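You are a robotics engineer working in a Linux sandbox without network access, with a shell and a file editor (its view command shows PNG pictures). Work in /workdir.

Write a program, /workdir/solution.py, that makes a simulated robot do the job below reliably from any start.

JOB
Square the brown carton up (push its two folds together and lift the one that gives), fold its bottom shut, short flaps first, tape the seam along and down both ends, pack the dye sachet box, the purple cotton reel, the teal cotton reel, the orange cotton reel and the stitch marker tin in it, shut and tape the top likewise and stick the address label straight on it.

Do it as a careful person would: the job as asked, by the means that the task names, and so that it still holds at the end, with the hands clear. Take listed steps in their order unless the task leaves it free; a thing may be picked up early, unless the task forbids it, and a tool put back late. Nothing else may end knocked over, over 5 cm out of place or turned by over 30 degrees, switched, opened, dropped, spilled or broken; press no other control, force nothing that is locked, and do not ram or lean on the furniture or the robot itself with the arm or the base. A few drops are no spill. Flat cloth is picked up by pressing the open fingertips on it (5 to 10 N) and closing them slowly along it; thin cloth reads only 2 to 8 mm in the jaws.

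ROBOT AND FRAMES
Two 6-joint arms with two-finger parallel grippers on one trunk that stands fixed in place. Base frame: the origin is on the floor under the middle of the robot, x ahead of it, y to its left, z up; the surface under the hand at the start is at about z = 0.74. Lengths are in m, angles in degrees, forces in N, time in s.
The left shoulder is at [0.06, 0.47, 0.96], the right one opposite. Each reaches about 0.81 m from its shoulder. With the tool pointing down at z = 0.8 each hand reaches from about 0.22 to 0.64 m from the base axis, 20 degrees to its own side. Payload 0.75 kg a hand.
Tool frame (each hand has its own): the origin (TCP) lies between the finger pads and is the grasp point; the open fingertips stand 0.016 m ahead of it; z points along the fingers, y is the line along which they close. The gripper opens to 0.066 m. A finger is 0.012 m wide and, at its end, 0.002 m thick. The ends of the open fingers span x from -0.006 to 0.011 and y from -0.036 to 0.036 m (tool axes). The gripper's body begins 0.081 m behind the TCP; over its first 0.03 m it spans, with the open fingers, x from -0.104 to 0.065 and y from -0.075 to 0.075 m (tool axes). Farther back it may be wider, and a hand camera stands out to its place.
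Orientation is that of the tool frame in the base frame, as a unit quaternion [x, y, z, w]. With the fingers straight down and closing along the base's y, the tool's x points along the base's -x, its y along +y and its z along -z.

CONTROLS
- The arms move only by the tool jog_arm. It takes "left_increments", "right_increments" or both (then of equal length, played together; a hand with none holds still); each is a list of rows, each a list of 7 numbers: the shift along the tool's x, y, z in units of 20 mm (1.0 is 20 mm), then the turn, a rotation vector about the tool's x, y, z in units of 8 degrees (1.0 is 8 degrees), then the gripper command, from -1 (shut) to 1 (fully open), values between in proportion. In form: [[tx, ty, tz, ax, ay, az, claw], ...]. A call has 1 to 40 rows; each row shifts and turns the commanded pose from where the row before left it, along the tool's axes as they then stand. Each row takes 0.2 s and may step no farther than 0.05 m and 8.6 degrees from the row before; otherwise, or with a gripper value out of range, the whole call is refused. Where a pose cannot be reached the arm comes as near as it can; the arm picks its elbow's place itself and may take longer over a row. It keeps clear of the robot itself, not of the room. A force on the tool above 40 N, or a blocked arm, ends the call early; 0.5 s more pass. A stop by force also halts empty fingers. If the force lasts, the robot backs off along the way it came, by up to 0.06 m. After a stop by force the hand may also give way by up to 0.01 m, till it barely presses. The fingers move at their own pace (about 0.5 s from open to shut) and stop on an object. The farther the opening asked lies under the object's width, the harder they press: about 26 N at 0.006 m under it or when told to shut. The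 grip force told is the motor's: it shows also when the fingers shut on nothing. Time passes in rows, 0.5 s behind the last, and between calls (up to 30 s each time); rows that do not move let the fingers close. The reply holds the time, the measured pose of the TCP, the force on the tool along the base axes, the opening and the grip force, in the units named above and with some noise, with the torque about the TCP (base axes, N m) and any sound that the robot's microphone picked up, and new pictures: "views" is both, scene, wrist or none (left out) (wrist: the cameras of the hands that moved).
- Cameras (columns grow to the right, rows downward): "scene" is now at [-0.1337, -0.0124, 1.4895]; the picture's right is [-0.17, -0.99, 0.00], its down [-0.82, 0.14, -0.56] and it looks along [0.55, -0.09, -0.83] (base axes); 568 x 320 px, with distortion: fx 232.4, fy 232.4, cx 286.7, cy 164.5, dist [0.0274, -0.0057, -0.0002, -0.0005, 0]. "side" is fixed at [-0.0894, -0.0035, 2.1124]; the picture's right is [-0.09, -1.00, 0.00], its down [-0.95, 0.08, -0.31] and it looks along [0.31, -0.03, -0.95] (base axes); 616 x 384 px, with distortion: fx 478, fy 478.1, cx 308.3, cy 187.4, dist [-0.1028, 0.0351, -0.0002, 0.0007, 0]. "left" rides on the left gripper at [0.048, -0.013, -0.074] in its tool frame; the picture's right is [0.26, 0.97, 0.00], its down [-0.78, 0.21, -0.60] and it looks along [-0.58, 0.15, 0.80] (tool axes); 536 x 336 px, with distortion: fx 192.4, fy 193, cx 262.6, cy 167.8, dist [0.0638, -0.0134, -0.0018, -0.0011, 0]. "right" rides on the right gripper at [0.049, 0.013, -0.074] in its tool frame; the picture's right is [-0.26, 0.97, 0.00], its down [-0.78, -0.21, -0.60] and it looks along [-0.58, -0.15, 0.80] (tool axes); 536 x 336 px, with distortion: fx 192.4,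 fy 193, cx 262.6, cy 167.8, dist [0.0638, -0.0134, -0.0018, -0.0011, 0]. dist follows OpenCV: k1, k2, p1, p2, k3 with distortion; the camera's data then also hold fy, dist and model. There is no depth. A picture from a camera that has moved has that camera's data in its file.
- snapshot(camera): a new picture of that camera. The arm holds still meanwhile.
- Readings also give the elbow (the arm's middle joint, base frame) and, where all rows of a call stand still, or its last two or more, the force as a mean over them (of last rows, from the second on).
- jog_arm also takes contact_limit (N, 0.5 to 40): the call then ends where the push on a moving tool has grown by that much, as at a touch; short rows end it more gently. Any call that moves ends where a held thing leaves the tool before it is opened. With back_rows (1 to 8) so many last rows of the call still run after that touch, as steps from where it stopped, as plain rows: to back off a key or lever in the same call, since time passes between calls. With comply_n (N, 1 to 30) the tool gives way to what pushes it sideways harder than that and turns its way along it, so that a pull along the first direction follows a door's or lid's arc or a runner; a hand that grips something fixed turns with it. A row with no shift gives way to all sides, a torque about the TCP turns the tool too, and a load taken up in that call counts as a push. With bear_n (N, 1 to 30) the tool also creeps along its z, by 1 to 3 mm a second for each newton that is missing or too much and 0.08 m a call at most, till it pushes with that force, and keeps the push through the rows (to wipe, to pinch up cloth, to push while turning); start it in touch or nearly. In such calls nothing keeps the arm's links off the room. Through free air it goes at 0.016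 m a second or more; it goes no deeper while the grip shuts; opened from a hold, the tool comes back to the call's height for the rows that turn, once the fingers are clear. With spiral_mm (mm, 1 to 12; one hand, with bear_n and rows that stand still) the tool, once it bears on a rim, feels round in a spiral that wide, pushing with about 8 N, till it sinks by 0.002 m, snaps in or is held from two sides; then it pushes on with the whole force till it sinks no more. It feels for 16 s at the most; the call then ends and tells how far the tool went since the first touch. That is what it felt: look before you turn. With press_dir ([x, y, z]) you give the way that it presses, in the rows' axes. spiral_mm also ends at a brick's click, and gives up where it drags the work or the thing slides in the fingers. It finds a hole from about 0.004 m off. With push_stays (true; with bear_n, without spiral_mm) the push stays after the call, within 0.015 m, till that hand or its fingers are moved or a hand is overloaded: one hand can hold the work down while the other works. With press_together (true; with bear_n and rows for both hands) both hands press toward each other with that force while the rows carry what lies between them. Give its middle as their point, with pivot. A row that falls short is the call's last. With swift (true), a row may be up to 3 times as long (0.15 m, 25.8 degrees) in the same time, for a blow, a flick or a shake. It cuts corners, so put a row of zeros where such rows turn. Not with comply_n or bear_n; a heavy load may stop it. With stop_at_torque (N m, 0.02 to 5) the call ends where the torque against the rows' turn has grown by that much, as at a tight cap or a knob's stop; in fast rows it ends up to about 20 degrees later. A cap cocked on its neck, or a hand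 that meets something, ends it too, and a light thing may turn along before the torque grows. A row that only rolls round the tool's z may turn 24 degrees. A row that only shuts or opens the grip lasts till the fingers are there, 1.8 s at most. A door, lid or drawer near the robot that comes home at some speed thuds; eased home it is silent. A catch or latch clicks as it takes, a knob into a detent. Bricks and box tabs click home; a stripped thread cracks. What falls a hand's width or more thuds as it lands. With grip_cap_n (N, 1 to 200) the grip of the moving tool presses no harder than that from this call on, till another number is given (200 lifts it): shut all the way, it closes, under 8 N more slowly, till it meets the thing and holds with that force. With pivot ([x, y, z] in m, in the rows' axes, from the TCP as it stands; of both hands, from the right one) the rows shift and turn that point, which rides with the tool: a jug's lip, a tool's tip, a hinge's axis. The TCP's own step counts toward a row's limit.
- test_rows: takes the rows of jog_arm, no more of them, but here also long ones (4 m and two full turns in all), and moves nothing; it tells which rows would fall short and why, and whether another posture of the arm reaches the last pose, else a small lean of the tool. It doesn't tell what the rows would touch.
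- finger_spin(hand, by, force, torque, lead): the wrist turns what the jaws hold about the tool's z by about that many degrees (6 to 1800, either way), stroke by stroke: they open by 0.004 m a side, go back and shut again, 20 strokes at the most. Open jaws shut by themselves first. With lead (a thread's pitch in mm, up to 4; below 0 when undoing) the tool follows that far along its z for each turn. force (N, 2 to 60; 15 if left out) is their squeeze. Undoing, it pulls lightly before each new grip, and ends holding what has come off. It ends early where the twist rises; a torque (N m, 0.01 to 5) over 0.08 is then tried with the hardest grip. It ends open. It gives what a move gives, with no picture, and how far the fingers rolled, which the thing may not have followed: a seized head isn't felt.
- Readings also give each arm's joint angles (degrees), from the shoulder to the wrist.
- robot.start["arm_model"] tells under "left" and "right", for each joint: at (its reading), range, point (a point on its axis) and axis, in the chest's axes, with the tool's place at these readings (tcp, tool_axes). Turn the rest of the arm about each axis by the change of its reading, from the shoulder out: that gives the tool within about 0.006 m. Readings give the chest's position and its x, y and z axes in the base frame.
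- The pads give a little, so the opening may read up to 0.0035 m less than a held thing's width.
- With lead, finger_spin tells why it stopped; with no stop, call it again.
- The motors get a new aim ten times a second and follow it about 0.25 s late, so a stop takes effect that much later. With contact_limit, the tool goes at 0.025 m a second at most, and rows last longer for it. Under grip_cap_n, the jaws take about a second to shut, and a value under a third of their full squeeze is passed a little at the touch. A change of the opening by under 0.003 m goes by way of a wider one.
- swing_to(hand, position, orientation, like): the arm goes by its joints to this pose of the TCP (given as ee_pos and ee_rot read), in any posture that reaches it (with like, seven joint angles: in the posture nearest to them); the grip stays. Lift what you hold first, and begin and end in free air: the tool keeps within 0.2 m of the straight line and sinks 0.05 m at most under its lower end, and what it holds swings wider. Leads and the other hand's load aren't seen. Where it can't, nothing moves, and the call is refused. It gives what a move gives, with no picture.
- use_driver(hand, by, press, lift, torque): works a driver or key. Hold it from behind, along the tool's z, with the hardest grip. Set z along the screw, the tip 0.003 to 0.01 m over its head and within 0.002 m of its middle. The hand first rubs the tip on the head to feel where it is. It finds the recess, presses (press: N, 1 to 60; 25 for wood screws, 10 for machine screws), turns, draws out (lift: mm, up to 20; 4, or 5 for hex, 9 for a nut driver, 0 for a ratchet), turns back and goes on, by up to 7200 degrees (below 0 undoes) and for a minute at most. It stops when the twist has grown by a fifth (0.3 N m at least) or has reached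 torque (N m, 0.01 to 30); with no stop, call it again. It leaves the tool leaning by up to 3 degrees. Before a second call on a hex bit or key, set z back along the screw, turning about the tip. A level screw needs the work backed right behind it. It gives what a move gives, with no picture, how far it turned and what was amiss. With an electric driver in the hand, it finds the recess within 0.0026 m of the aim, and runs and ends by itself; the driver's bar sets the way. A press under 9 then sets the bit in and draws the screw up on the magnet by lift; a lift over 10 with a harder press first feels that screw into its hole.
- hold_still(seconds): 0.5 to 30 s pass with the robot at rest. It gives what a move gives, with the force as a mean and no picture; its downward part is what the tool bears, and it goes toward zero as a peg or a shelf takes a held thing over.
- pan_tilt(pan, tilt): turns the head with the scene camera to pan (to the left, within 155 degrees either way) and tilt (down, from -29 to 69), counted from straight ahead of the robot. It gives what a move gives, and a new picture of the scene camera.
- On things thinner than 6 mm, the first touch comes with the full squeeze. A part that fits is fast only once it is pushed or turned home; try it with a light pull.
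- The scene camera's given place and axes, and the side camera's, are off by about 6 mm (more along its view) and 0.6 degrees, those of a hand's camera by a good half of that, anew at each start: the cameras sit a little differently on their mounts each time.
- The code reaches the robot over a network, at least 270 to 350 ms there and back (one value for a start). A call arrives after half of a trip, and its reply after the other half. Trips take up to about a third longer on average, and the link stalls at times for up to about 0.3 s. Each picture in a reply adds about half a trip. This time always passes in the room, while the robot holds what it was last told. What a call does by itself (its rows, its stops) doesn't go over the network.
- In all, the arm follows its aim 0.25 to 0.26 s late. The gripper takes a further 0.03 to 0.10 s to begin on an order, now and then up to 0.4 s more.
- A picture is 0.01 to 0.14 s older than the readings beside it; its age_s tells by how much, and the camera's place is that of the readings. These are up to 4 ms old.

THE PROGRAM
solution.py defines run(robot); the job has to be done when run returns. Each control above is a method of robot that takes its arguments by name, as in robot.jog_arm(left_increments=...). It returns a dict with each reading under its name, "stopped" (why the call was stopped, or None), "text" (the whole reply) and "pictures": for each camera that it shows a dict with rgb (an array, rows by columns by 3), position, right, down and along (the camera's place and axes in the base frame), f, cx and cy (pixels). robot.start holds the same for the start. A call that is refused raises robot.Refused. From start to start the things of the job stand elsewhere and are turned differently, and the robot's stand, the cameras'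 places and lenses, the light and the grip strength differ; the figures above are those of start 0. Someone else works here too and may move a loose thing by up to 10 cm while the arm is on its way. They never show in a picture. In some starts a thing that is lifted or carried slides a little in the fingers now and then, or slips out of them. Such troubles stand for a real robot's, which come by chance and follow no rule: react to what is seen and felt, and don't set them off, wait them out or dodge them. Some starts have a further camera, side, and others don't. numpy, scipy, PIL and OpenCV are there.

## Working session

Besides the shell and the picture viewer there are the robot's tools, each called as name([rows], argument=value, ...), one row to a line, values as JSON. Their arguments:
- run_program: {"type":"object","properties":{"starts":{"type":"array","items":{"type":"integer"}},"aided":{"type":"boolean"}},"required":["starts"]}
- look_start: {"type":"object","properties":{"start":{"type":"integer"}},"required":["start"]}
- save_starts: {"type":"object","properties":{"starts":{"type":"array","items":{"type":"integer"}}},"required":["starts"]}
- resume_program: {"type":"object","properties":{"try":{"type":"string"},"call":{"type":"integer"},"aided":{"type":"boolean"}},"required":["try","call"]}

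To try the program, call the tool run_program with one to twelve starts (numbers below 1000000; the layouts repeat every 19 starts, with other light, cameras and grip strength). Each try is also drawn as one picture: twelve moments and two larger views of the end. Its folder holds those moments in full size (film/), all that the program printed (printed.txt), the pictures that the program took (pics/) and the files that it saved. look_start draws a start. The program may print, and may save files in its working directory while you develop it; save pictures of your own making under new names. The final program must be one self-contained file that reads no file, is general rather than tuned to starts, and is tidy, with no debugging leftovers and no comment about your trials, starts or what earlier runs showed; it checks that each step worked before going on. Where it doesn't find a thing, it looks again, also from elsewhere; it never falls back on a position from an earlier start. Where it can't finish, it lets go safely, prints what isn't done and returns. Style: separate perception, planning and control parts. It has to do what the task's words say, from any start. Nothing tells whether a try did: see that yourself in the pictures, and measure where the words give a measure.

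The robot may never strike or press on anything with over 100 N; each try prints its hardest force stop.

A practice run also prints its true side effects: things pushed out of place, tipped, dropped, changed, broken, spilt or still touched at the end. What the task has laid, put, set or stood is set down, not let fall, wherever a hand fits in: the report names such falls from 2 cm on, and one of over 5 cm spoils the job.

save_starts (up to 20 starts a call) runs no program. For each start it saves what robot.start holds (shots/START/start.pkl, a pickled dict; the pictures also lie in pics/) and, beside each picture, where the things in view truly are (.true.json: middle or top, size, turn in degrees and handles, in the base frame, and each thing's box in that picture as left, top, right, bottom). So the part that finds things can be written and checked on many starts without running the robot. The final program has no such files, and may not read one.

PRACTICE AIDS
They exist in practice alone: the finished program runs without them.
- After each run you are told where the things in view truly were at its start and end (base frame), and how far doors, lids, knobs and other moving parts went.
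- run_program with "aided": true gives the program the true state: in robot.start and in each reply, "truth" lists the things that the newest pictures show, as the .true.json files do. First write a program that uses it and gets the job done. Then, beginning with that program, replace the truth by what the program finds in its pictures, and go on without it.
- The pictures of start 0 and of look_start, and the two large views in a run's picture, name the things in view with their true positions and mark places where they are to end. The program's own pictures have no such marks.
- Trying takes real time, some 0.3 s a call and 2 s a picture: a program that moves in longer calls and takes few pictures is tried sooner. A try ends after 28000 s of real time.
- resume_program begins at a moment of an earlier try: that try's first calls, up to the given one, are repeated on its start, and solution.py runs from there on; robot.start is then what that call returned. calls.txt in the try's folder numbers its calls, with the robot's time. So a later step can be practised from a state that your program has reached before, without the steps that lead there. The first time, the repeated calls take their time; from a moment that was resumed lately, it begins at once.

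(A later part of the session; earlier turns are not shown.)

```bash
cd /workdir && wc -l dev/src/*.py && cat dev/src/5_job.py | sed -n 1,420p
```

```text
   379 dev/src/1_geometry.py
   518 dev/src/2_perception.py
   848 dev/src/3_planning.py
   218 dev/src/4_control.py
   563 dev/src/5_job.py
  2526 total


# ======================================================================================
# The job
# ======================================================================================

HEAD = (-10.0, 52.0)
UNSEEN = [block(shift(0.4, 0, TABLE), (1.0, 2.0, 0.14))]
LOW_THINGS = block(shift(0.4, 0, TABLE), (1.0, 2.0, 0.05))
THINGS = ("leaflet", "address label", "tape gun", *sorted(ITEMS, key=lambda name: "reel" not in name))
WIDTHS = {"tape gun": (0.023,), **{name: size[1:] for name, size in ITEMS.items()}}


@dataclass(frozen=True)
class Hold:
    """What a hand holds, a place for it on the table, and the hand's way down to that place."""
    name: str
    place: np.ndarray
    way: list


class Job:
    """The steps of the job, and what is known of the table."""

    def __init__(self, robot):
        self.arms = Arms(robot)
        self.calibration = Calibration()
        self.table = self.stations = None
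        self.carton, self.doubts = None, []
        self.places, self.holds, self.used = {}, {}, []
        self.gun_grip, self.gun_home, self.gun_returns = HANGING_GRIP, None, 3
        self.label_askew = 0.0

    def steps(self):
        """What each step does, and the step."""
        return [("look round", self.survey), ("square the carton and stand it on its top", self.erect),
                ("fold the bottom's short flaps", lambda: self.fold_short_flaps(self.stations.bottom)),
                ("fold the bottom's long flaps", self.fold_long_flaps), ("tape the bottom", self.tape),
                ("turn the carton upright", self.turn_upright), ("open the top wide", self.spread_long_flaps),
                *((f"pack the {name}", partial(self.pack, name)) for name in ITEMS),
                ("fold the top's short flaps", lambda: self.fold_short_flaps(self.stations.top)),
                ("fold the top's long flaps", self.fold_long_flaps), ("tape the top", self.tape),
                ("take the label", self.take_label), ("stick the label on", self.lay_label),
                ("smooth the label", self.smooth_label), ("take the hands clear", self.let_go)]

    def persist(self, step, tries=6):
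        """Makes room and does a step; where that fails, frees the hands, looks at things afresh and tries again."""
        for attempt in range(tries):
            try:
                if attempt:
                    self.let_go()
                    self.take_stock()
                self.return_gun()
                self.make_room()
                return step()
            except Failure as failure:
                if attempt == tries - 1:
                    raise
                print(f"Trying again: {failure}.")
                say("   @", *(f"{x.name}:{x.lineno}" for x in traceback.extract_tb(failure.__traceback__)[1:4]))  #DEV

    # ---- Getting about

    def obstacles(self, *without):
        if self.stations is None:
            return UNSEEN + [BASE_PLATE]
        return self.surroundings(*without)

    def surroundings(self, *without):
        """The room taken by all but the named things; if one of those is in the carton, the carton counts as hollow."""
        if any(name in self.used for name in without):
            return bulks({name: slot(self.carton, name) for name in self.used}, *without) + self.carton.sides()
        return bulks(self.places, *without) + [BASE_PLATE, self.carton.bulk()]

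    def travel(self, **poses):
        self.arms.travel(self.obstacles() + [LOW_THINGS], **poses)

    def approach(self, paths):
        """Takes the hands to the beginning of their paths and along them."""
        self.travel(**{side: path[0].pose for side, path in paths.items()})
        self.arms.grip(rows=2, **{side: path[0].opening for side, path in paths.items()})
        self.arms.move(STEADY, **paths)
        self.arms.settle(*paths)

    def let_go(self):
        """Puts back what the hands hold, and takes them out of the way."""
        arms = self.arms
        for side in [side for side in self.holds if not self.grips(side, self.holds[side].name)]:
            print(f"The {self.holds.pop(side).name} has slipped from the fingers.")
            arms.hands[side].load = None
        low = [side for side in SIDES if clearance(apply(arms.goal(side).pose, hand_points()), self.obstacles()) < 0.03]
        for side in low:
            if arms.hands[side].load is None:
                arms.grip(**{side: max(0.05, arms.goal(side).opening)})
        for side in low:
            for back in (0.015, 0.0):
                with suppress(Failure):
                    arms.move(STEADY, **{side: shift(z=0.08) @ arms.goal(side).pose @ shift(z=-back)})
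                    break
        for side in list(self.holds):
            self.put_back(side)
        for side in SIDES:
            self.travel(**{side: HOME[side]})

    # ---- Looking

    def look(self, camera):
        return self.calibration.correct(Shot(camera, *self.arms.snapshot(camera)))

    def survey(self):
        """Calibrates arms and cameras on the flat carton, finds the things and chooses where to work."""
        arms = self.arms
        for side in SIDES:
            arms.swing(side, HOME[side])
        arms.grip(rows=1, left=FULL_OPENING, right=FULL_OPENING)
        arms.turn_head(*HEAD)
        shots = [self.look("scene")]
        self.calibration.balance(shots)
        flat = search_carton([self.calibration.correct(shots[0])], lying_carton(placed(0.35, -0.1, TABLE, -90)), 0.25, range(-40, 41, 4))
        middle, views = origin(flat.pose), {}
        for side in SIDES:
            beside = np.array([0.38, middle[1] + 0.37 * OUTWARD[side], TABLE])
            poses = calibration_poses(side, middle + 0.04 * OUTWARD[side] * Y)
            for pose in poses + [lookout(side, beside, [beside + (-0.1, 0, 0.32)], UNSEEN)]:
                arms.travel(UNSEEN, **{side: pose})
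                shots.append(self.look(side))
            views[side] = [shots[0], shots[-1]]
            arms.travel(UNSEEN, **{side: HOME[side]})
        self.calibration.balance(shots)
        self.carton, misfits = self.calibration.solve(shots, flat)
        if not confirmed(shots, self.carton, misfits):
            raise Failure("the flat carton is not to be seen")
        for side in SIDES:
            arms.hands[side].offsets = self.calibration.offsets[side]
        self.table = table_top(shots[0])
        y = origin(self.carton.bed())[1]
        for name in THINGS:
            centre, radius = {"leaflet": ((0.55, y - 0.07), 0.15), "tape gun": ((0.42, y - 0.42), 0.2)}.get(name, ((0.38, y + 0.32), 0.3))
            self.notice(name, views["right" if name == "tape gun" else "left"], centre, radius)
        self.seek_missing()
        self.stations = choose_stations(self.carton.bed(), self.places, self.table)
        say("   stations", *((origin(p)[:2], round(heading(p))) for p in (self.carton.bed(), *vars(self.stations).values())))  #DEV

    def take_stock(self):
        """Finds the carton and the things anew."""
        if self.stations is not None:
            self.observe_carton()
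            self.seek_missing()

    def notice(self, name, shots, centre, radius, **threshold):
        """Notes the place of a thing if the pictures show it."""
        place = find(shots, name, centre, radius, bulks(self.places, name) + [BASE_PLATE, self.carton.bulk()], **threshold)
        say("   ", name, None if place is None else (origin(place)[:2].round(3).tolist(), round(heading(place))), "%.2f" % find.score)  #DEV
        if place is not None:
            self.places[name] = place
        return place is not None

    def review(self, shots):
        """Notes the new places of the things that the pictures show to have been moved."""
        for name in [name for name in THINGS[1:] if name in self.places]:
            centre = origin(self.places[name])
            if find(shots, name, centre, 0.012, self.obstacles(name)) is None:
                self.notice(name, shots, centre, 0.13)

    def seek_missing(self):
        for name in THINGS:
            if name not in [*self.places, *self.used]:
                self.seek(name)

    def seek(self, name):
        """Looks for a thing all over the table."""
        for side in sorted(SIDES, key=lambda side: (side == "right") != (name in ("tape gun", "leaflet"))):
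            for x, y in ((0.42, 0.25), (0.3, 0.1), (0.5, 0.08), (0.3, 0.38), (0.52, 0.38)):
                target = np.array([x, y * OUTWARD[side] - 0.1 * (side == "right"), TABLE])
                eyes = [target + (-back, 0, up) for up in (0.26, 0.32) for back in (0.04, 0.1)]
                with suppress(Unreachable):
                    self.travel(**{side: lookout(side, target, eyes, self.obstacles(), self.arms.goal(side).pose)})
                if self.notice(name, [self.look(side)], target, 0.2):
                    return
            self.travel(**{side: HOME[side]})
        raise Failure(f"the {name} is nowhere to be seen")

    def sight(self, name, side):
        """Looks at a thing from near by, and returns the small motion from its expected place to the true one."""
        expected, shots = self.places.pop(name), [self.look(side)]
        if self.notice(name, shots, origin(expected), 0.12) or self.notice(name, shots, origin(expected), 0.01, least=0.2):
            if name in ITEMS and apart(self.places[name], expected)[1] > 90:
                self.places[name] = self.places[name] @ turn(Z, 180)
            distance, angle = apart(self.places[name], expected)
            if distance < 0.012 and angle < 10:
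                return self.places[name] @ inverse(expected)
        raise Failure(f"the {name} is not where it was")

    def expect(self, carton, *others):
        """Before the carton is handled: checks that it is still there, and notes what it should and may become."""
        if not covers([self.look("scene")], self.carton):
            say("      before", covers.last)  #DEV
            raise Failure("the carton is not where it was")
        say("      before", covers.last)  #DEV
        self.carton, self.doubts = carton, [*others, self.carton]

    def observe_carton(self):
        """Looks at the carton with all three cameras and updates its model."""
        middle = origin(self.carton.pose)
        for back in (0.06, -0.02):
            eyes = {side: [(middle[0] - back, middle[1] + out * OUTWARD[side], middle[2] + up)
                           for out, up in ((0.2, 0.22), (0.26, 0.24), (0.34, 0.26))] for side in SIDES}
            shots = self.look_at({side: middle for side in SIDES}, eyes)
            carton = locate_carton(shots, [self.carton, *self.doubts])
            if carton is not None:
                say("   carton", origin(carton.pose), round(heading(carton.pose), 1), round(carton.skew, 1), np.round(carton.upper))  #DEV
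                self.carton, self.doubts = carton, []
                self.review(shots)
                return
        raise Failure("the carton is not to be seen as it should be")

    def look_at(self, targets, eyes):
        """Pictures from the head, and from each free hand of its target from one of its eyes."""
        eyes = {side: eyes[side] for side in SIDES if self.arms.hands[side].load is None}
        self.arms.grip(rows=1, **{side: FULL_OPENING for side in eyes})
        self.travel(**{side: lookout(side, targets[side], eyes[side], self.obstacles(), self.arms.goal(side).pose) for side in eyes})
        return [self.look(camera) for camera in (*eyes, "scene")]

    # ---- Loose things

    def grips(self, side, name):
        """Whether the fingers are as far apart as a thing is wide, standing or lying."""
        return any(abs(self.arms.opening(side) - width + 0.0017) < 0.005 for width in WIDTHS[name])

    def take(self, side, name, load, lift):
        """Closes a hand that is at its grasp, and lifts the thing."""
        arms, grasp = self.arms, self.arms.goal(side).pose
        arms.grip(**{side: 0.0})
        place = self.places.pop(name)
        if not self.grips(side, name):
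            raise Failure(f"the fingers did not close on the {name}")
        self.holds[side] = Hold(name, place, [shift(z=lift) @ grasp, grasp])
        arms.hands[side].load = load
        arms.move(CAREFUL, **{side: shift(z=lift) @ grasp})

    def set_down(self, side, way, opening):
        """Lowers what a hand holds along a way, and opens the hand."""
        arms = self.arms
        self.travel(**{side: way[0]})
        arms.move(CAREFUL, **{side: way[1:-1] + [shift(z=0.012) @ way[-1]]})
        arms.hands[side].load = None
        arms.move(GENTLE, **{side: way[-1]})
        if not self.grips(side, self.holds[side].name):
            raise Failure(f"the {self.holds[side].name} is no longer in the hand")
        arms.grip(**{side: opening})
        del self.holds[side]

    def put_back(self, side):
        hold = self.holds[side]
        self.set_down(side, hold.way, wide_enough(hold.name) if hold.name in ITEMS else FULL_OPENING)
        self.places[hold.name] = hold.place
        self.arms.move(STEADY, **{side: way_off(hold.name, hold.place, hold.way[-1])})
        self.notice(hold.name, [self.look(side)], origin(hold.place), 0.03)

    def pick(self, side, name, tilt):
        arms = self.arms
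        grasp, ease = item_grasp(side, name, self.places[name], tilt, self.obstacles(name))
        say("   pick", name, tilt, round(ease, 1), side)  #DEV
        if ease < 0:
            raise Unreachable(f"the {side} hand cannot get at the {name}")
        self.travel(**{side: hover(grasp)})
        arms.grip(rows=1, **{side: FULL_OPENING})
        grasp = self.sight(name, side) @ grasp
        arms.move(STEADY, **{side: grasp @ shift(z=-0.045)})
        arms.settle(side)
        self.sight(name, side)
        arms.grip(rows=1, **{side: wide_enough(name)})
        arms.move(GENTLE, **{side: grasp})
        self.take(side, name, ITEM_LOAD, 0.06)

    def make_room(self):
        """Moves the things that are in the way of the work, or that could not be taken for packing."""
        for _ in range(3 * len(ITEMS) if self.stations else 0):
            upright = self.carton.lower == SHUT
            open_carton = self.carton if upright else standing_carton(self.stations.pack, SHUT).with_flaps(long=SPREAD)
            busy = self.stations.busy(self.carton.bed() if self.carton.lying else None)
            transfer = Clearing(busy, self.table, self.carton.bulk(), open_carton.bulk()).next_transfer(self.places)
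            if transfer is None:
                return
            name, side = transfer.name, transfer.side
            self.travel(**{other: HOME[other] for other in SIDES if other != side})
            self.pick(side, name, transfer.tilt)
            pose, _ = item_grasp(side, name, transfer.spot, transfer.tilt, self.obstacles())
            self.holds[side] = Hold(name, transfer.spot, [shift(z=0.06) @ pose, pose])
            self.put_back(side)

    def pack(self, name):
        arms = self.arms
        if name not in self.used:
            self.travel(right=HOME["right"])
            self.pick("left", name, SLOTS[name][4])
            way = packing_way(self.carton, name)
            self.set_down("left", way, ITEMS[name][1] + 0.008)
            self.used.append(name)
            arms.move(STEADY, left=way[1])
            arms.move(STEADY, left=Goal(way[0], opening=FULL_OPENING))
            self.look("left")  #DEV
            say("   ", [(t["name"][:6], np.round(apply(inverse(self.carton.pose), np.array(t["centre"])) * 1000 + (0, 0, 52)).astype(int).tolist(), t.get("tilt")) for t in self.arms.robot.last.get("truth", []) if t["name"] in self.used[-1:]])  #DEV
        if len(self.used) == len(ITEMS):
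            self.observe_carton()

    # ---- Erecting and folding

    def drag(self, top, motion, opening):
        """Slides the carton over the table, pressing on a frame on its top."""
        above = self.carton.corners()[:, 2].max() + 0.07 - top[2, 3]
        approach, touch, drag, leave = sliding_goals(top, motion @ top, above, opening)
        self.travel(left=HOME["left"])
        self.approach({"right": approach})
        self.expect(replace(self.carton, pose=motion @ self.carton.pose))
        self.arms.touch(right=touch)
        self.arms.move(GENTLE, right=drag)
        self.arms.move(STEADY, right=leave)
        self.observe_carton()

    def draw_in(self):
        self.observe_carton()
        for _ in range(5):
            bed, middle = self.carton.bed(), shift(HALF_WIDTH, 0, FLAT_HEIGHT)
            distance, angle = apart(bed, self.stations.bed)
            if self.carton.skew > 10 or distance < 0.01 and angle < 4 and squaring_sweep().room(bed, [BASE_PLATE]) > 0.01:
                return
            self.drag(*flat_pull(bed @ middle, self.stations.bed @ middle), 0.0)
        raise Failure("the flat carton does not follow the fingers")

    def square(self):
        self.draw_in()
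        arms, bed = self.arms, self.carton.bed()
        if self.carton.skew < 74:
            approach, touch, squeeze, bend = (fold_goals(bed, part) for part in unfolding(self.carton.skew if self.carton.skew > 6 else FLAT_SKEW))
            self.approach(approach)
            self.expect(*(lying_carton(bed, skew) for skew in (82, 62, 42, 22)))
            arms.touch(**touch)
            arms.move(GENTLE, **squeeze)
            arms.move(GENTLE, **bend)
            arms.move(CAREFUL, **fold_goals(bed, FOLD_LEAVE))
            self.observe_carton()
        if not 74 <= self.carton.skew <= 106:
            raise Failure("the carton did not stay square")

    def turn_over(self, stages, turned):
        approach, squeeze = map(wall_goals, stages[:2])
        self.approach(approach)
        self.expect(turned)
        self.arms.move(GENTLE, **squeeze)
        slack = max(self.arms.slack(), 0)
        if slack > 0.0065:
            raise Failure("the carton's walls gave way")
        carry, lower, release = (wall_goals(part, slack) for part in stages[2:])
        self.arms.move(STEADY, **carry)
        say("      slack", round(slack * 1000, 1), round(self.arms.slack() * 1000, 1))  #DEV
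        if self.arms.slack() > 0.005:
            raise Failure("the carton has slipped from the fingers")
        self.arms.move(STEADY, **lower)
        self.arms.move(GENTLE, **release)
        self.observe_carton()

    def erect(self):
        if self.carton.lying:
            self.square()
            standing = replace(standing_carton(self.stations.pack), skew=self.carton.skew)
            self.turn_over(standing_up(self.carton, standing), standing)
        if self.carton.lying:
            raise Failure("the carton is still lying")

    def turn_upright(self):
        if self.carton.lower != SHUT:
            upright = replace(standing_carton(self.stations.pack, SHUT), skew=180 - self.carton.skew)
            self.turn_over(turning_upright(self.carton, upright), upright)
        if self.carton.lower != SHUT:
            raise Failure("the carton is still upside down")

    def fold_short_flaps(self, place):
        """Folds the short flaps in, and carries the carton by them to where it is taped."""
        arms, rim = self.arms, self.carton.rim
        approach, sweep, pinch = map(short_flap_goals, short_flap_fold(rim))
        folded = self.carton.with_flaps(short=98)
        self.approach(approach)
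        self.expect(folded)
        arms.move(CAREFUL, **sweep)
        arms.move(GENTLE, **pinch)
        if not all(CARD < arms.opening(side) < 4 * CARD for side in SIDES):
            raise Failure("the fingers did not pinch the short flaps to their walls")
        self.carton, self.doubts = replace(folded, pose=place).resting(), [folded]
        carry, release = map(short_flap_goals, short_flap_carry(rim, self.carton.rim))
        arms.move(CAREFUL, **carry)
        arms.move(STEADY, **release)
        self.observe_carton()

    def bend_long_flaps(self, goals, stages, rest):
        """Returns the angles at which the flaps have come to rest."""
        approach, bend, back = (goals(self.carton.rim, part) for part in stages)
        self.approach(approach)
        self.expect(self.carton.with_flaps(long=rest), self.carton.with_flaps(long=rest / 2))
        self.arms.move(GENTLE, **bend)
        self.arms.move(STEADY, **back)
        self.observe_carton()
        return self.carton.upper[::2]

    def fold_long_flaps(self):
        if min(self.bend_long_flaps(long_flap_goals, long_flap_fold(min(self.carton.upper[::2])), 46)) < 32:
            raise Failure("the long flaps did not stay folded")

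    def spread_long_flaps(self):
        if max(self.bend_long_flaps(spreading_goals, long_flap_spread(), SPREAD)) > -25:
            raise Failure("the long flaps did not stay open")

    # ---- Taping

    def take_gun(self):
        arms, place = self.arms, self.places["tape gun"]
        grasp = gun_grasp(place, self.obstacles("tape gun"))
        self.travel(right=gun_view(place, grasp))
        grasp = self.sight("tape gun", "right") @ grasp
        arms.move(STEADY, right=[shift(z=0.07) @ grasp, shift(z=0.05) @ grasp])
```

```bash
cd /workdir && sed -n 420,570p dev/src/5_job.py; cat dev/src/4_control.py
```

```text
        arms.move(STEADY, right=[shift(z=0.07) @ grasp, shift(z=0.05) @ grasp])
        self.sight("tape gun", "right")
        if self.gun_home is None:
            self.gun_home = self.places["tape gun"]
        arms.move(STEADY, right=shift(z=0.015) @ grasp)
        arms.settle("right")
        arms.touch(right=on_fingertips(grasp))
        arms.move(GENTLE, right=grasp)
        self.gun_grip = HANGING_GRIP
        self.take("right", "tape gun", gun_load(self.gun_grip), 0.17)
        grasp = gun_grasp(self.gun_home, self.obstacles())
        self.holds["right"] = Hold("tape gun", self.gun_home, [shift(z=0.17) @ grasp, grasp])

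    def roll(self, stages, pace=GENTLE):
        """Draws the gun through the stages and returns what was heard."""
        self.arms.sounds.clear()
        self.arms.move(pace, right=roller_goals(self.carton.rim, self.gun_grip, stages))
        gun_state(self)  #DEV
        return self.arms.sounds

    def tape(self):
        if self.carton.upper != SHUT or not self.is_taped():
            self.lay_tape()
            if self.carton.upper != SHUT or not self.is_taped():
                raise Failure("the tape does not run along the seam and down both ends")

    def lay_tape(self):
        arms, rim = self.arms, self.carton.rim
        self.take_gun()
        self.travel(right=roller_goal(rim, self.gun_grip, *TAPE_BESIDE).pose)
        hold = seam_hold(rim)
        self.travel(left=hold[0].pose)
        self.expect(replace(self.carton, upper=SHUT))
        arms.move(STEADY, left=hold[1])
        arms.move(GENTLE, left=hold[2])
        self.roll(TAPE_READY, STEADY)
        grip = locate_gun([self.look("left"), self.look("scene")], arms.pose("right"), self.gun_grip)
        if grip is not None:
            self.gun_grip = grip
        self.roll(TAPE_FAR_WALL)
        self.roll(TAPE_FAR_HALF)
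        arms.move(STEADY, left=seam_hold(rim, -0.095)[1])
        self.travel(left=side_hold(rim)[0].pose)
        arms.move(STEADY, left=side_hold(rim))
        self.roll(TAPE_NEAR_HALF)
        self.roll(TAPE_NEAR_WALL)
        self.roll(TAPE_CUT)
        self.roll(TAPE_LEAVE, STEADY)
        self.travel(right=roller_goal(rim, self.gun_grip, *TAPE_BESIDE).pose)
        arms.move(STEADY, left=side_hold(rim)[::-1])
        self.put_back("right")
        self.observe_carton()

    def is_taped(self):
        rim = self.carton.rim
        ends = {side: apply(rim, (-OUTWARD[side] * HALF_LENGTH, 0, -0.02)) for side in SIDES}
        eyes = {side: apply(rim, grid((0.23, 0.2, 0.17), (-0.09, -0.13), (0.09, 0.14)) * (-OUTWARD[side], -OUTWARD[side], 1)) for side in SIDES}
        shares = taped_shares(self.look_at(ends, eyes), rim)
        say("   tape", shares.round(2))  #DEV
        return shares.min() > 0.85

    # ---- The label

    def make_way_for_label(self):
        """Slides the carton to where the label can be taken and laid on it; returns how far askew the fingers take it."""
        for _ in range(3):
            place = self.carton.place()
            askew, spot = choose_labelling(place, self.places, self.table)
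            say("   askew", askew, origin(spot)[:2].round(2), spot is place)  #DEV
            if spot is place:
                break
            self.drag(self.carton.rim, spot @ inverse(place), FULL_OPENING)
        return askew

    def take_label(self):
        arms = self.arms
        if "address label" in self.places:
            self.label_askew = self.make_way_for_label()
            middle = origin(self.places["address label"]) + (LABEL_HEIGHT - TABLE) * Z
            eyes = [middle + (-0.08, 0.02, up) for up in (0.17, 0.22)]
            self.travel(right=HOME["right"])
            self.travel(left=lookout("left", middle, eyes, self.obstacles(), arms.goal("left").pose))
            self.sight("address label", "left")
            frame = shift(z=LABEL_HEIGHT - TABLE) @ self.places["address label"]
            self.approach({"left": label_goals(frame, self.label_askew, LABEL_APPROACH)})
            arms.move(GENTLE, left=label_goals(frame, self.label_askew, LABEL_PINCH + LABEL_PEEL))
            arms.hands["left"].load = LABEL_LOAD
            self.places["label feeder"] = self.places.pop("address label")
            self.used.append("address label")

    def lay_label(self):
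        """The left hand lays the label down, and slides its glued finger out while the right one holds the label."""
        arms, frame = self.arms, self.carton.rim @ LABEL_ON_RIM
        self.take_label()
        if arms.hands["left"].load is None:
            return
        self.approach({"right": smoothing_goals("right", frame, SMOOTH_READY)})
        self.approach({"left": label_goals(frame, self.label_askew, LABEL_ARRIVE)})
        error = locate_label([self.look("right"), self.look("scene")], held_label(frame, LABEL_ARRIVE[-1]), 5)
        if error is None:
            arms.hands["left"].load = None
            self.used.remove("address label")
            del self.places["label feeder"]
            raise Failure("the label is not in the fingers")
        aim = frame @ inverse(error) if abs(heading(error)) > 3.5 or length(origin(error)) > 0.008 else frame
        arms.move(GENTLE, left=label_goals(aim, self.label_askew, LABEL_LAY))
        self.hold_label("right")
        arms.hands["left"].load = None
        arms.move(GENTLE, left=label_goals(aim, self.label_askew, LABEL_LEAVE))

    def hold_label(self, side):
        goals = partial(smoothing_goals, side, self.carton.rim @ LABEL_ON_RIM)
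        self.arms.move(CAREFUL, **{side: goals(SMOOTH_DOWN)})
        self.arms.touch(**{side: goals(SMOOTH_TOUCH)})
        self.arms.move(GENTLE, **{side: goals(SMOOTH_HOLD)})

    def smooth_label(self):
        """Each hand rubs its half of the label outwards while the other one holds the carton."""
        arms, frame = self.arms, self.carton.rim @ LABEL_ON_RIM
        for side in ("right", "left"):
            if not arms.goal(side).push.any():
                self.approach({side: smoothing_goals(side, frame, SMOOTH_DOWN[:1])})
                self.hold_label(side)
        for side in SIDES:
            arms.move(GENTLE, **{side: smoothing_goals(side, frame, SMOOTH_RUB + SMOOTH_HOLD * (side == "left"))})
        arms.move(STEADY, **{side: smoothing_goals(side, frame, SMOOTH_DOWN[::-1]) for side in SIDES})
        self.observe_carton()
        error = locate_label([self.look(camera) for camera in (*SIDES, "scene")], self.carton.rim @ LABEL_ON_RIM, 0.5)
        if error is None or abs(heading(error)) > 6:
            print("The label does not lie straight on the carton.")


def run(robot):
    job = Job(robot)
    steps = job.steps()
    for index, (_, step) in enumerate(steps):
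        try:
            job.persist(step)
        except Failure as failure:
            print(f"Stopped: {failure}. Not done: {', '.join(what for what, _ in steps[index:])}.")
            with suppress(Failure):
                job.let_go()
            return
    print("The carton is packed, taped and labelled.")


# ======================================================================================
# Control
# ======================================================================================

# The joints are soft: degrees by which they give way under the arm's own weight, under
# friction, and for each newton metre that the tool exerts.
SAG = np.array([0.0, 1.68, 1.8, 5.9, 1.14, 0.0])
FRICTION = np.array([0.16, 0.21, 0.17, 0.17, 0.14, 0.12])
LOAD_FRICTION = np.array([0.0, 0.97, 0.71, 0.0, 1.3, 0.0])
SOFTNESS = np.array([0.74, 0.2, 0.2, 0.7, 0.3, 4.0])

ROW_SHIFT, ROW_TURN, CALL_ROWS = 0.02, 8.0, 40
LONGEST_ROW = (0.048, 8.3)


def lever(axes, points, place, force):
    """The torque about each joint of a force at a place."""
    return np.sum(np.cross(place - points, force) * axes, axis=1)


class Hand:
    """One arm: where it is meant to be, and the command that brings its soft joints there.

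    The offsets of its joints hold everywhere. The trim, found by its readings, and the bias,
    found by touch, hold for the work at hand.
    """

    def __init__(self, side):
        self.side = side
        self.offsets = np.zeros(6)
        self.goal = None
        self.joints = None
        self.commanded = None
        self.sense = np.zeros(6)
        self.trim = np.zeros(6)
        self.bias = np.zeros(3)
        self.load = None

    def yield_of(self, joints, goal):
        """Degrees by which each joint stays behind its command, and its band of friction."""
        pose, axes, points = chain(self.side, joints)
        weight = (1.155 * lever(axes, points, points[2], -Z) * (np.arange(6) < 2)
                  + 0.064 * lever(axes, points, points[3], -Z)
                  + lever(axes, points, points[3] + 0.1 * pose[:3, 2], -Z))
        torque = lever(axes, points, apply(pose, goal.contact), goal.push)
        if self.load is not None:
            torque += lever(axes, points, apply(pose, self.load.centre), self.load.weight * Z)
        return SOFTNESS * torque - SAG * weight, FRICTION + LOAD_FRICTION * np.abs(weight)

    def command(self, goal):
        """Makes a goal the present one and returns the pose to command for it."""
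        joints = joints_for(self.side, goal.pose)
        self.sense = np.clip(self.sense + 5 * (joints - self.joints), -1, 1)
        self.goal, self.joints = goal, joints
        behind, friction = self.yield_of(joints, goal)
        return shift(*self.bias) @ tool_pose(self.side, joints - self.offsets + behind + self.sense * friction + self.trim)


class Arms:
    """Moves both arms along paths of goals, given in true base coordinates."""

    def __init__(self, robot):
        self.robot = robot
        self.reading = robot.start
        self.hands = {side: Hand(side) for side in SIDES}
        self.sounds = []
        for side, hand in self.hands.items():
            hand.goal = Goal(self.pose(side), opening=FULL_OPENING)
            self._adopt_reading(side)

    # ---- Readings

    def read_pose(self, side):
        pose = shift(*self.reading[f"{side}_ee_pos"])
        pose[:3, :3] = Rotation.from_quat(self.reading[f"{side}_ee_rot"]).as_matrix()
        return pose

    def pose(self, side):
        """Where the TCP truly is."""
        hand = self.hands[side]
        return shift(*-hand.bias) @ tool_pose(side, joints_for(side, self.read_pose(side)) + hand.offsets)

    def goal(self, side):
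        return self.hands[side].goal

    def opening(self, side):
        return self.reading[f"{side}_opening"]

    def slack(self):
        """How much nearer to the middle between them the hands are than their goals."""
        return (apart(*(self.goal(side).pose for side in SIDES))[0] - apart(*map(self.pose, SIDES))[0]) / 2

    def snapshot(self, camera):
        """A new picture, and the joint readings of the arm that carries its camera."""
        reply = self.robot.snapshot(camera=camera)
        joints = joints_for(camera, self.read_pose(camera)) if camera in SIDES else None
        return reply["pictures"][camera], joints

    # ---- Moves

    def turn_head(self, pan, tilt):
        self._call(self.robot.pan_tilt, pan=pan, tilt=tilt)

    def wait(self, seconds):
        self._call(self.robot.hold_still, seconds=seconds)

    def swing(self, side, pose):
        """Lets the robot find its own way through free air to a pose."""
        hand = self.hands[side]
        hand.joints, hand.sense, hand.trim = joints_for(side, pose), np.zeros(6), np.zeros(6)
        target = hand.command(Goal(pose, opening=hand.goal.opening))
        self._call(self.robot.swing_to, hand=side, position=origin(target).tolist(),
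                   orientation=Rotation.from_matrix(target[:3, :3]).as_quat().tolist(),
                   like=np.insert(hand.joints, 2, 0.0).tolist())
        hand.commanded = target

    def move(self, pace=BRISK, **paths):
        """Moves one hand or both in straight lines through the given goals or poses."""
        self._play(straight_rows({side: self.goal(side) for side in paths}, {side: goals_of(side, path) for side, path in paths.items()}, pace))

    def travel(self, obstacles, **poses):
        """Moves one hand or both by their joints, round the obstacles and a hand that stays."""
        for side, hand in self.hands.items():
            if side in poses:
                hand.trim, hand.bias = np.zeros(6), np.zeros(3)
            else:
                obstacles = obstacles + hand_bulk(hand.goal.pose) + (hand.load.bulk(hand.goal.pose) if hand.load else [])
        self._play({side: joint_rows(side, self.goal(side), within_reach(side, pose), obstacles, self.hands[side].load)
                    for side, pose in poses.items()})

    def grip(self, rows=4, **openings):
        self._play({side: [replace(self.goal(side), opening=opening)] * rows for side, opening in openings.items()})

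    def settle(self, *sides):
        """Trims the commands of hands in free air until they read as being at their goals."""
        for _ in range(3):
            off = [side for side in sides if apart(self.pose(side), self.goal(side).pose)[0] > 0.0025]
            if not off:
                return
            for side in off:
                hand = self.hands[side]
                error = np.clip(hand.joints - joints_for(side, self.pose(side)), -1.5, 1.5)
                hand.trim += error
                hand.sense = np.where(np.abs(error) > 0.12, np.sign(error), hand.sense)
            self._play({side: [self.goal(side)] * 2 for side in off})

    def touch(self, **goals):
        """Lowers the hands till they stop following, and takes their goals to be at that height."""
        for side in goals:
            self.hands[side].bias = 0.004 * Z
        self.move(GENTLE, **goals)
        free = list(goals)
        for _ in range(8):
            heights = {side: origin(self.read_pose(side))[2] for side in free}
            for side in free:
                self.hands[side].bias -= 0.0025 * Z
            self._play({side: [self.goal(side)] for side in free})
            free = [side for side in free if heights[side] - origin(self.read_pose(side))[2] > 0.001]
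            if not free:
                break
        else:
            raise Failure("the fingers did not meet what they were to touch")
        for side in goals:
            hand = self.hands[side]
            hand.bias = min((hand.bias + origin(self.pose(side)) - origin(hand.goal.pose))[2], 0.006) * Z
        say("      touch", *(f"{side[0]} {1000 * self.hands[side].bias[2]:.1f}" for side in goals))  #DEV

    def _adopt_reading(self, side):
        """Takes the pose that a hand reads as its goal and command."""
        hand = self.hands[side]
        hand.bias = np.zeros(3)
        hand.goal = Goal(self.pose(side), opening=hand.goal.opening)
        hand.joints, hand.commanded = joints_for(side, hand.goal.pose), self.read_pose(side)
        hand.sense, hand.trim = np.zeros(6), np.zeros(6)

    def _call(self, control, **arguments):
        try:
            self.reading = control(**arguments)
        except self.robot.Refused as refusal:
            raise Unreachable(f"the robot refused a move ({refusal})") from refusal
        for line in self.reading["text"].splitlines():
            if line.startswith("heard:"):
                self.sounds += [sound.strip() for sound in line[len("heard:"):].split(",")]

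    def _play(self, rows):
        """Plays one goal per row for each hand, split further where the robot's limits ask for it."""
        for side, goals in rows.items():
            check_path(side, [goal.pose for goal in goals], self.hands[side].joints)
        increments = {side: [] for side in rows}
        for index in range(max(map(len, rows.values()))):
            goals = {side: path[min(index, len(path) - 1)] for side, path in rows.items()}
            spans = {side: (self.hands[side].commanded, self.hands[side].command(goal)) for side, goal in goals.items()}
            parts = int(max(np.max(np.divide(apart(*span), LONGEST_ROW)) for span in spans.values())) + 1
            for side, (start, end) in spans.items():
                stops = [blend(start, end, part / parts) for part in range(parts + 1)]
                for step in (inverse(a) @ b for a, b in itertools.pairwise(stops)):
                    claw = np.clip(2 * goals[side].opening / FULL_OPENING - 1, -1, 1)
                    increments[side].append([*origin(step) / ROW_SHIFT, *twist(step) / ROW_TURN, claw])
                self.hands[side].commanded = end
        for first in range(0, len(increments[next(iter(rows))]), CALL_ROWS):
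            self._call(self.robot.jog_arm, **{f"{side}_increments": np.array(table[first:first + CALL_ROWS]).tolist()
                                              for side, table in increments.items()})
            if self.reading["stopped"] or "out of reach" in self.reading["text"]:
                self._recover()

    def _recover(self):
        """After a move that ended early, makes both hands stay where they are."""
        reason = self.reading["stopped"] or "a pose was out of reach"
        for side in SIDES:
            self._adopt_reading(side)
        for side in SIDES:
            try:
                self.swing(side, self.goal(side).pose)
            except Unreachable:
                self._adopt_reading(side)
        raise Failure(reason.split(";")[0])
```

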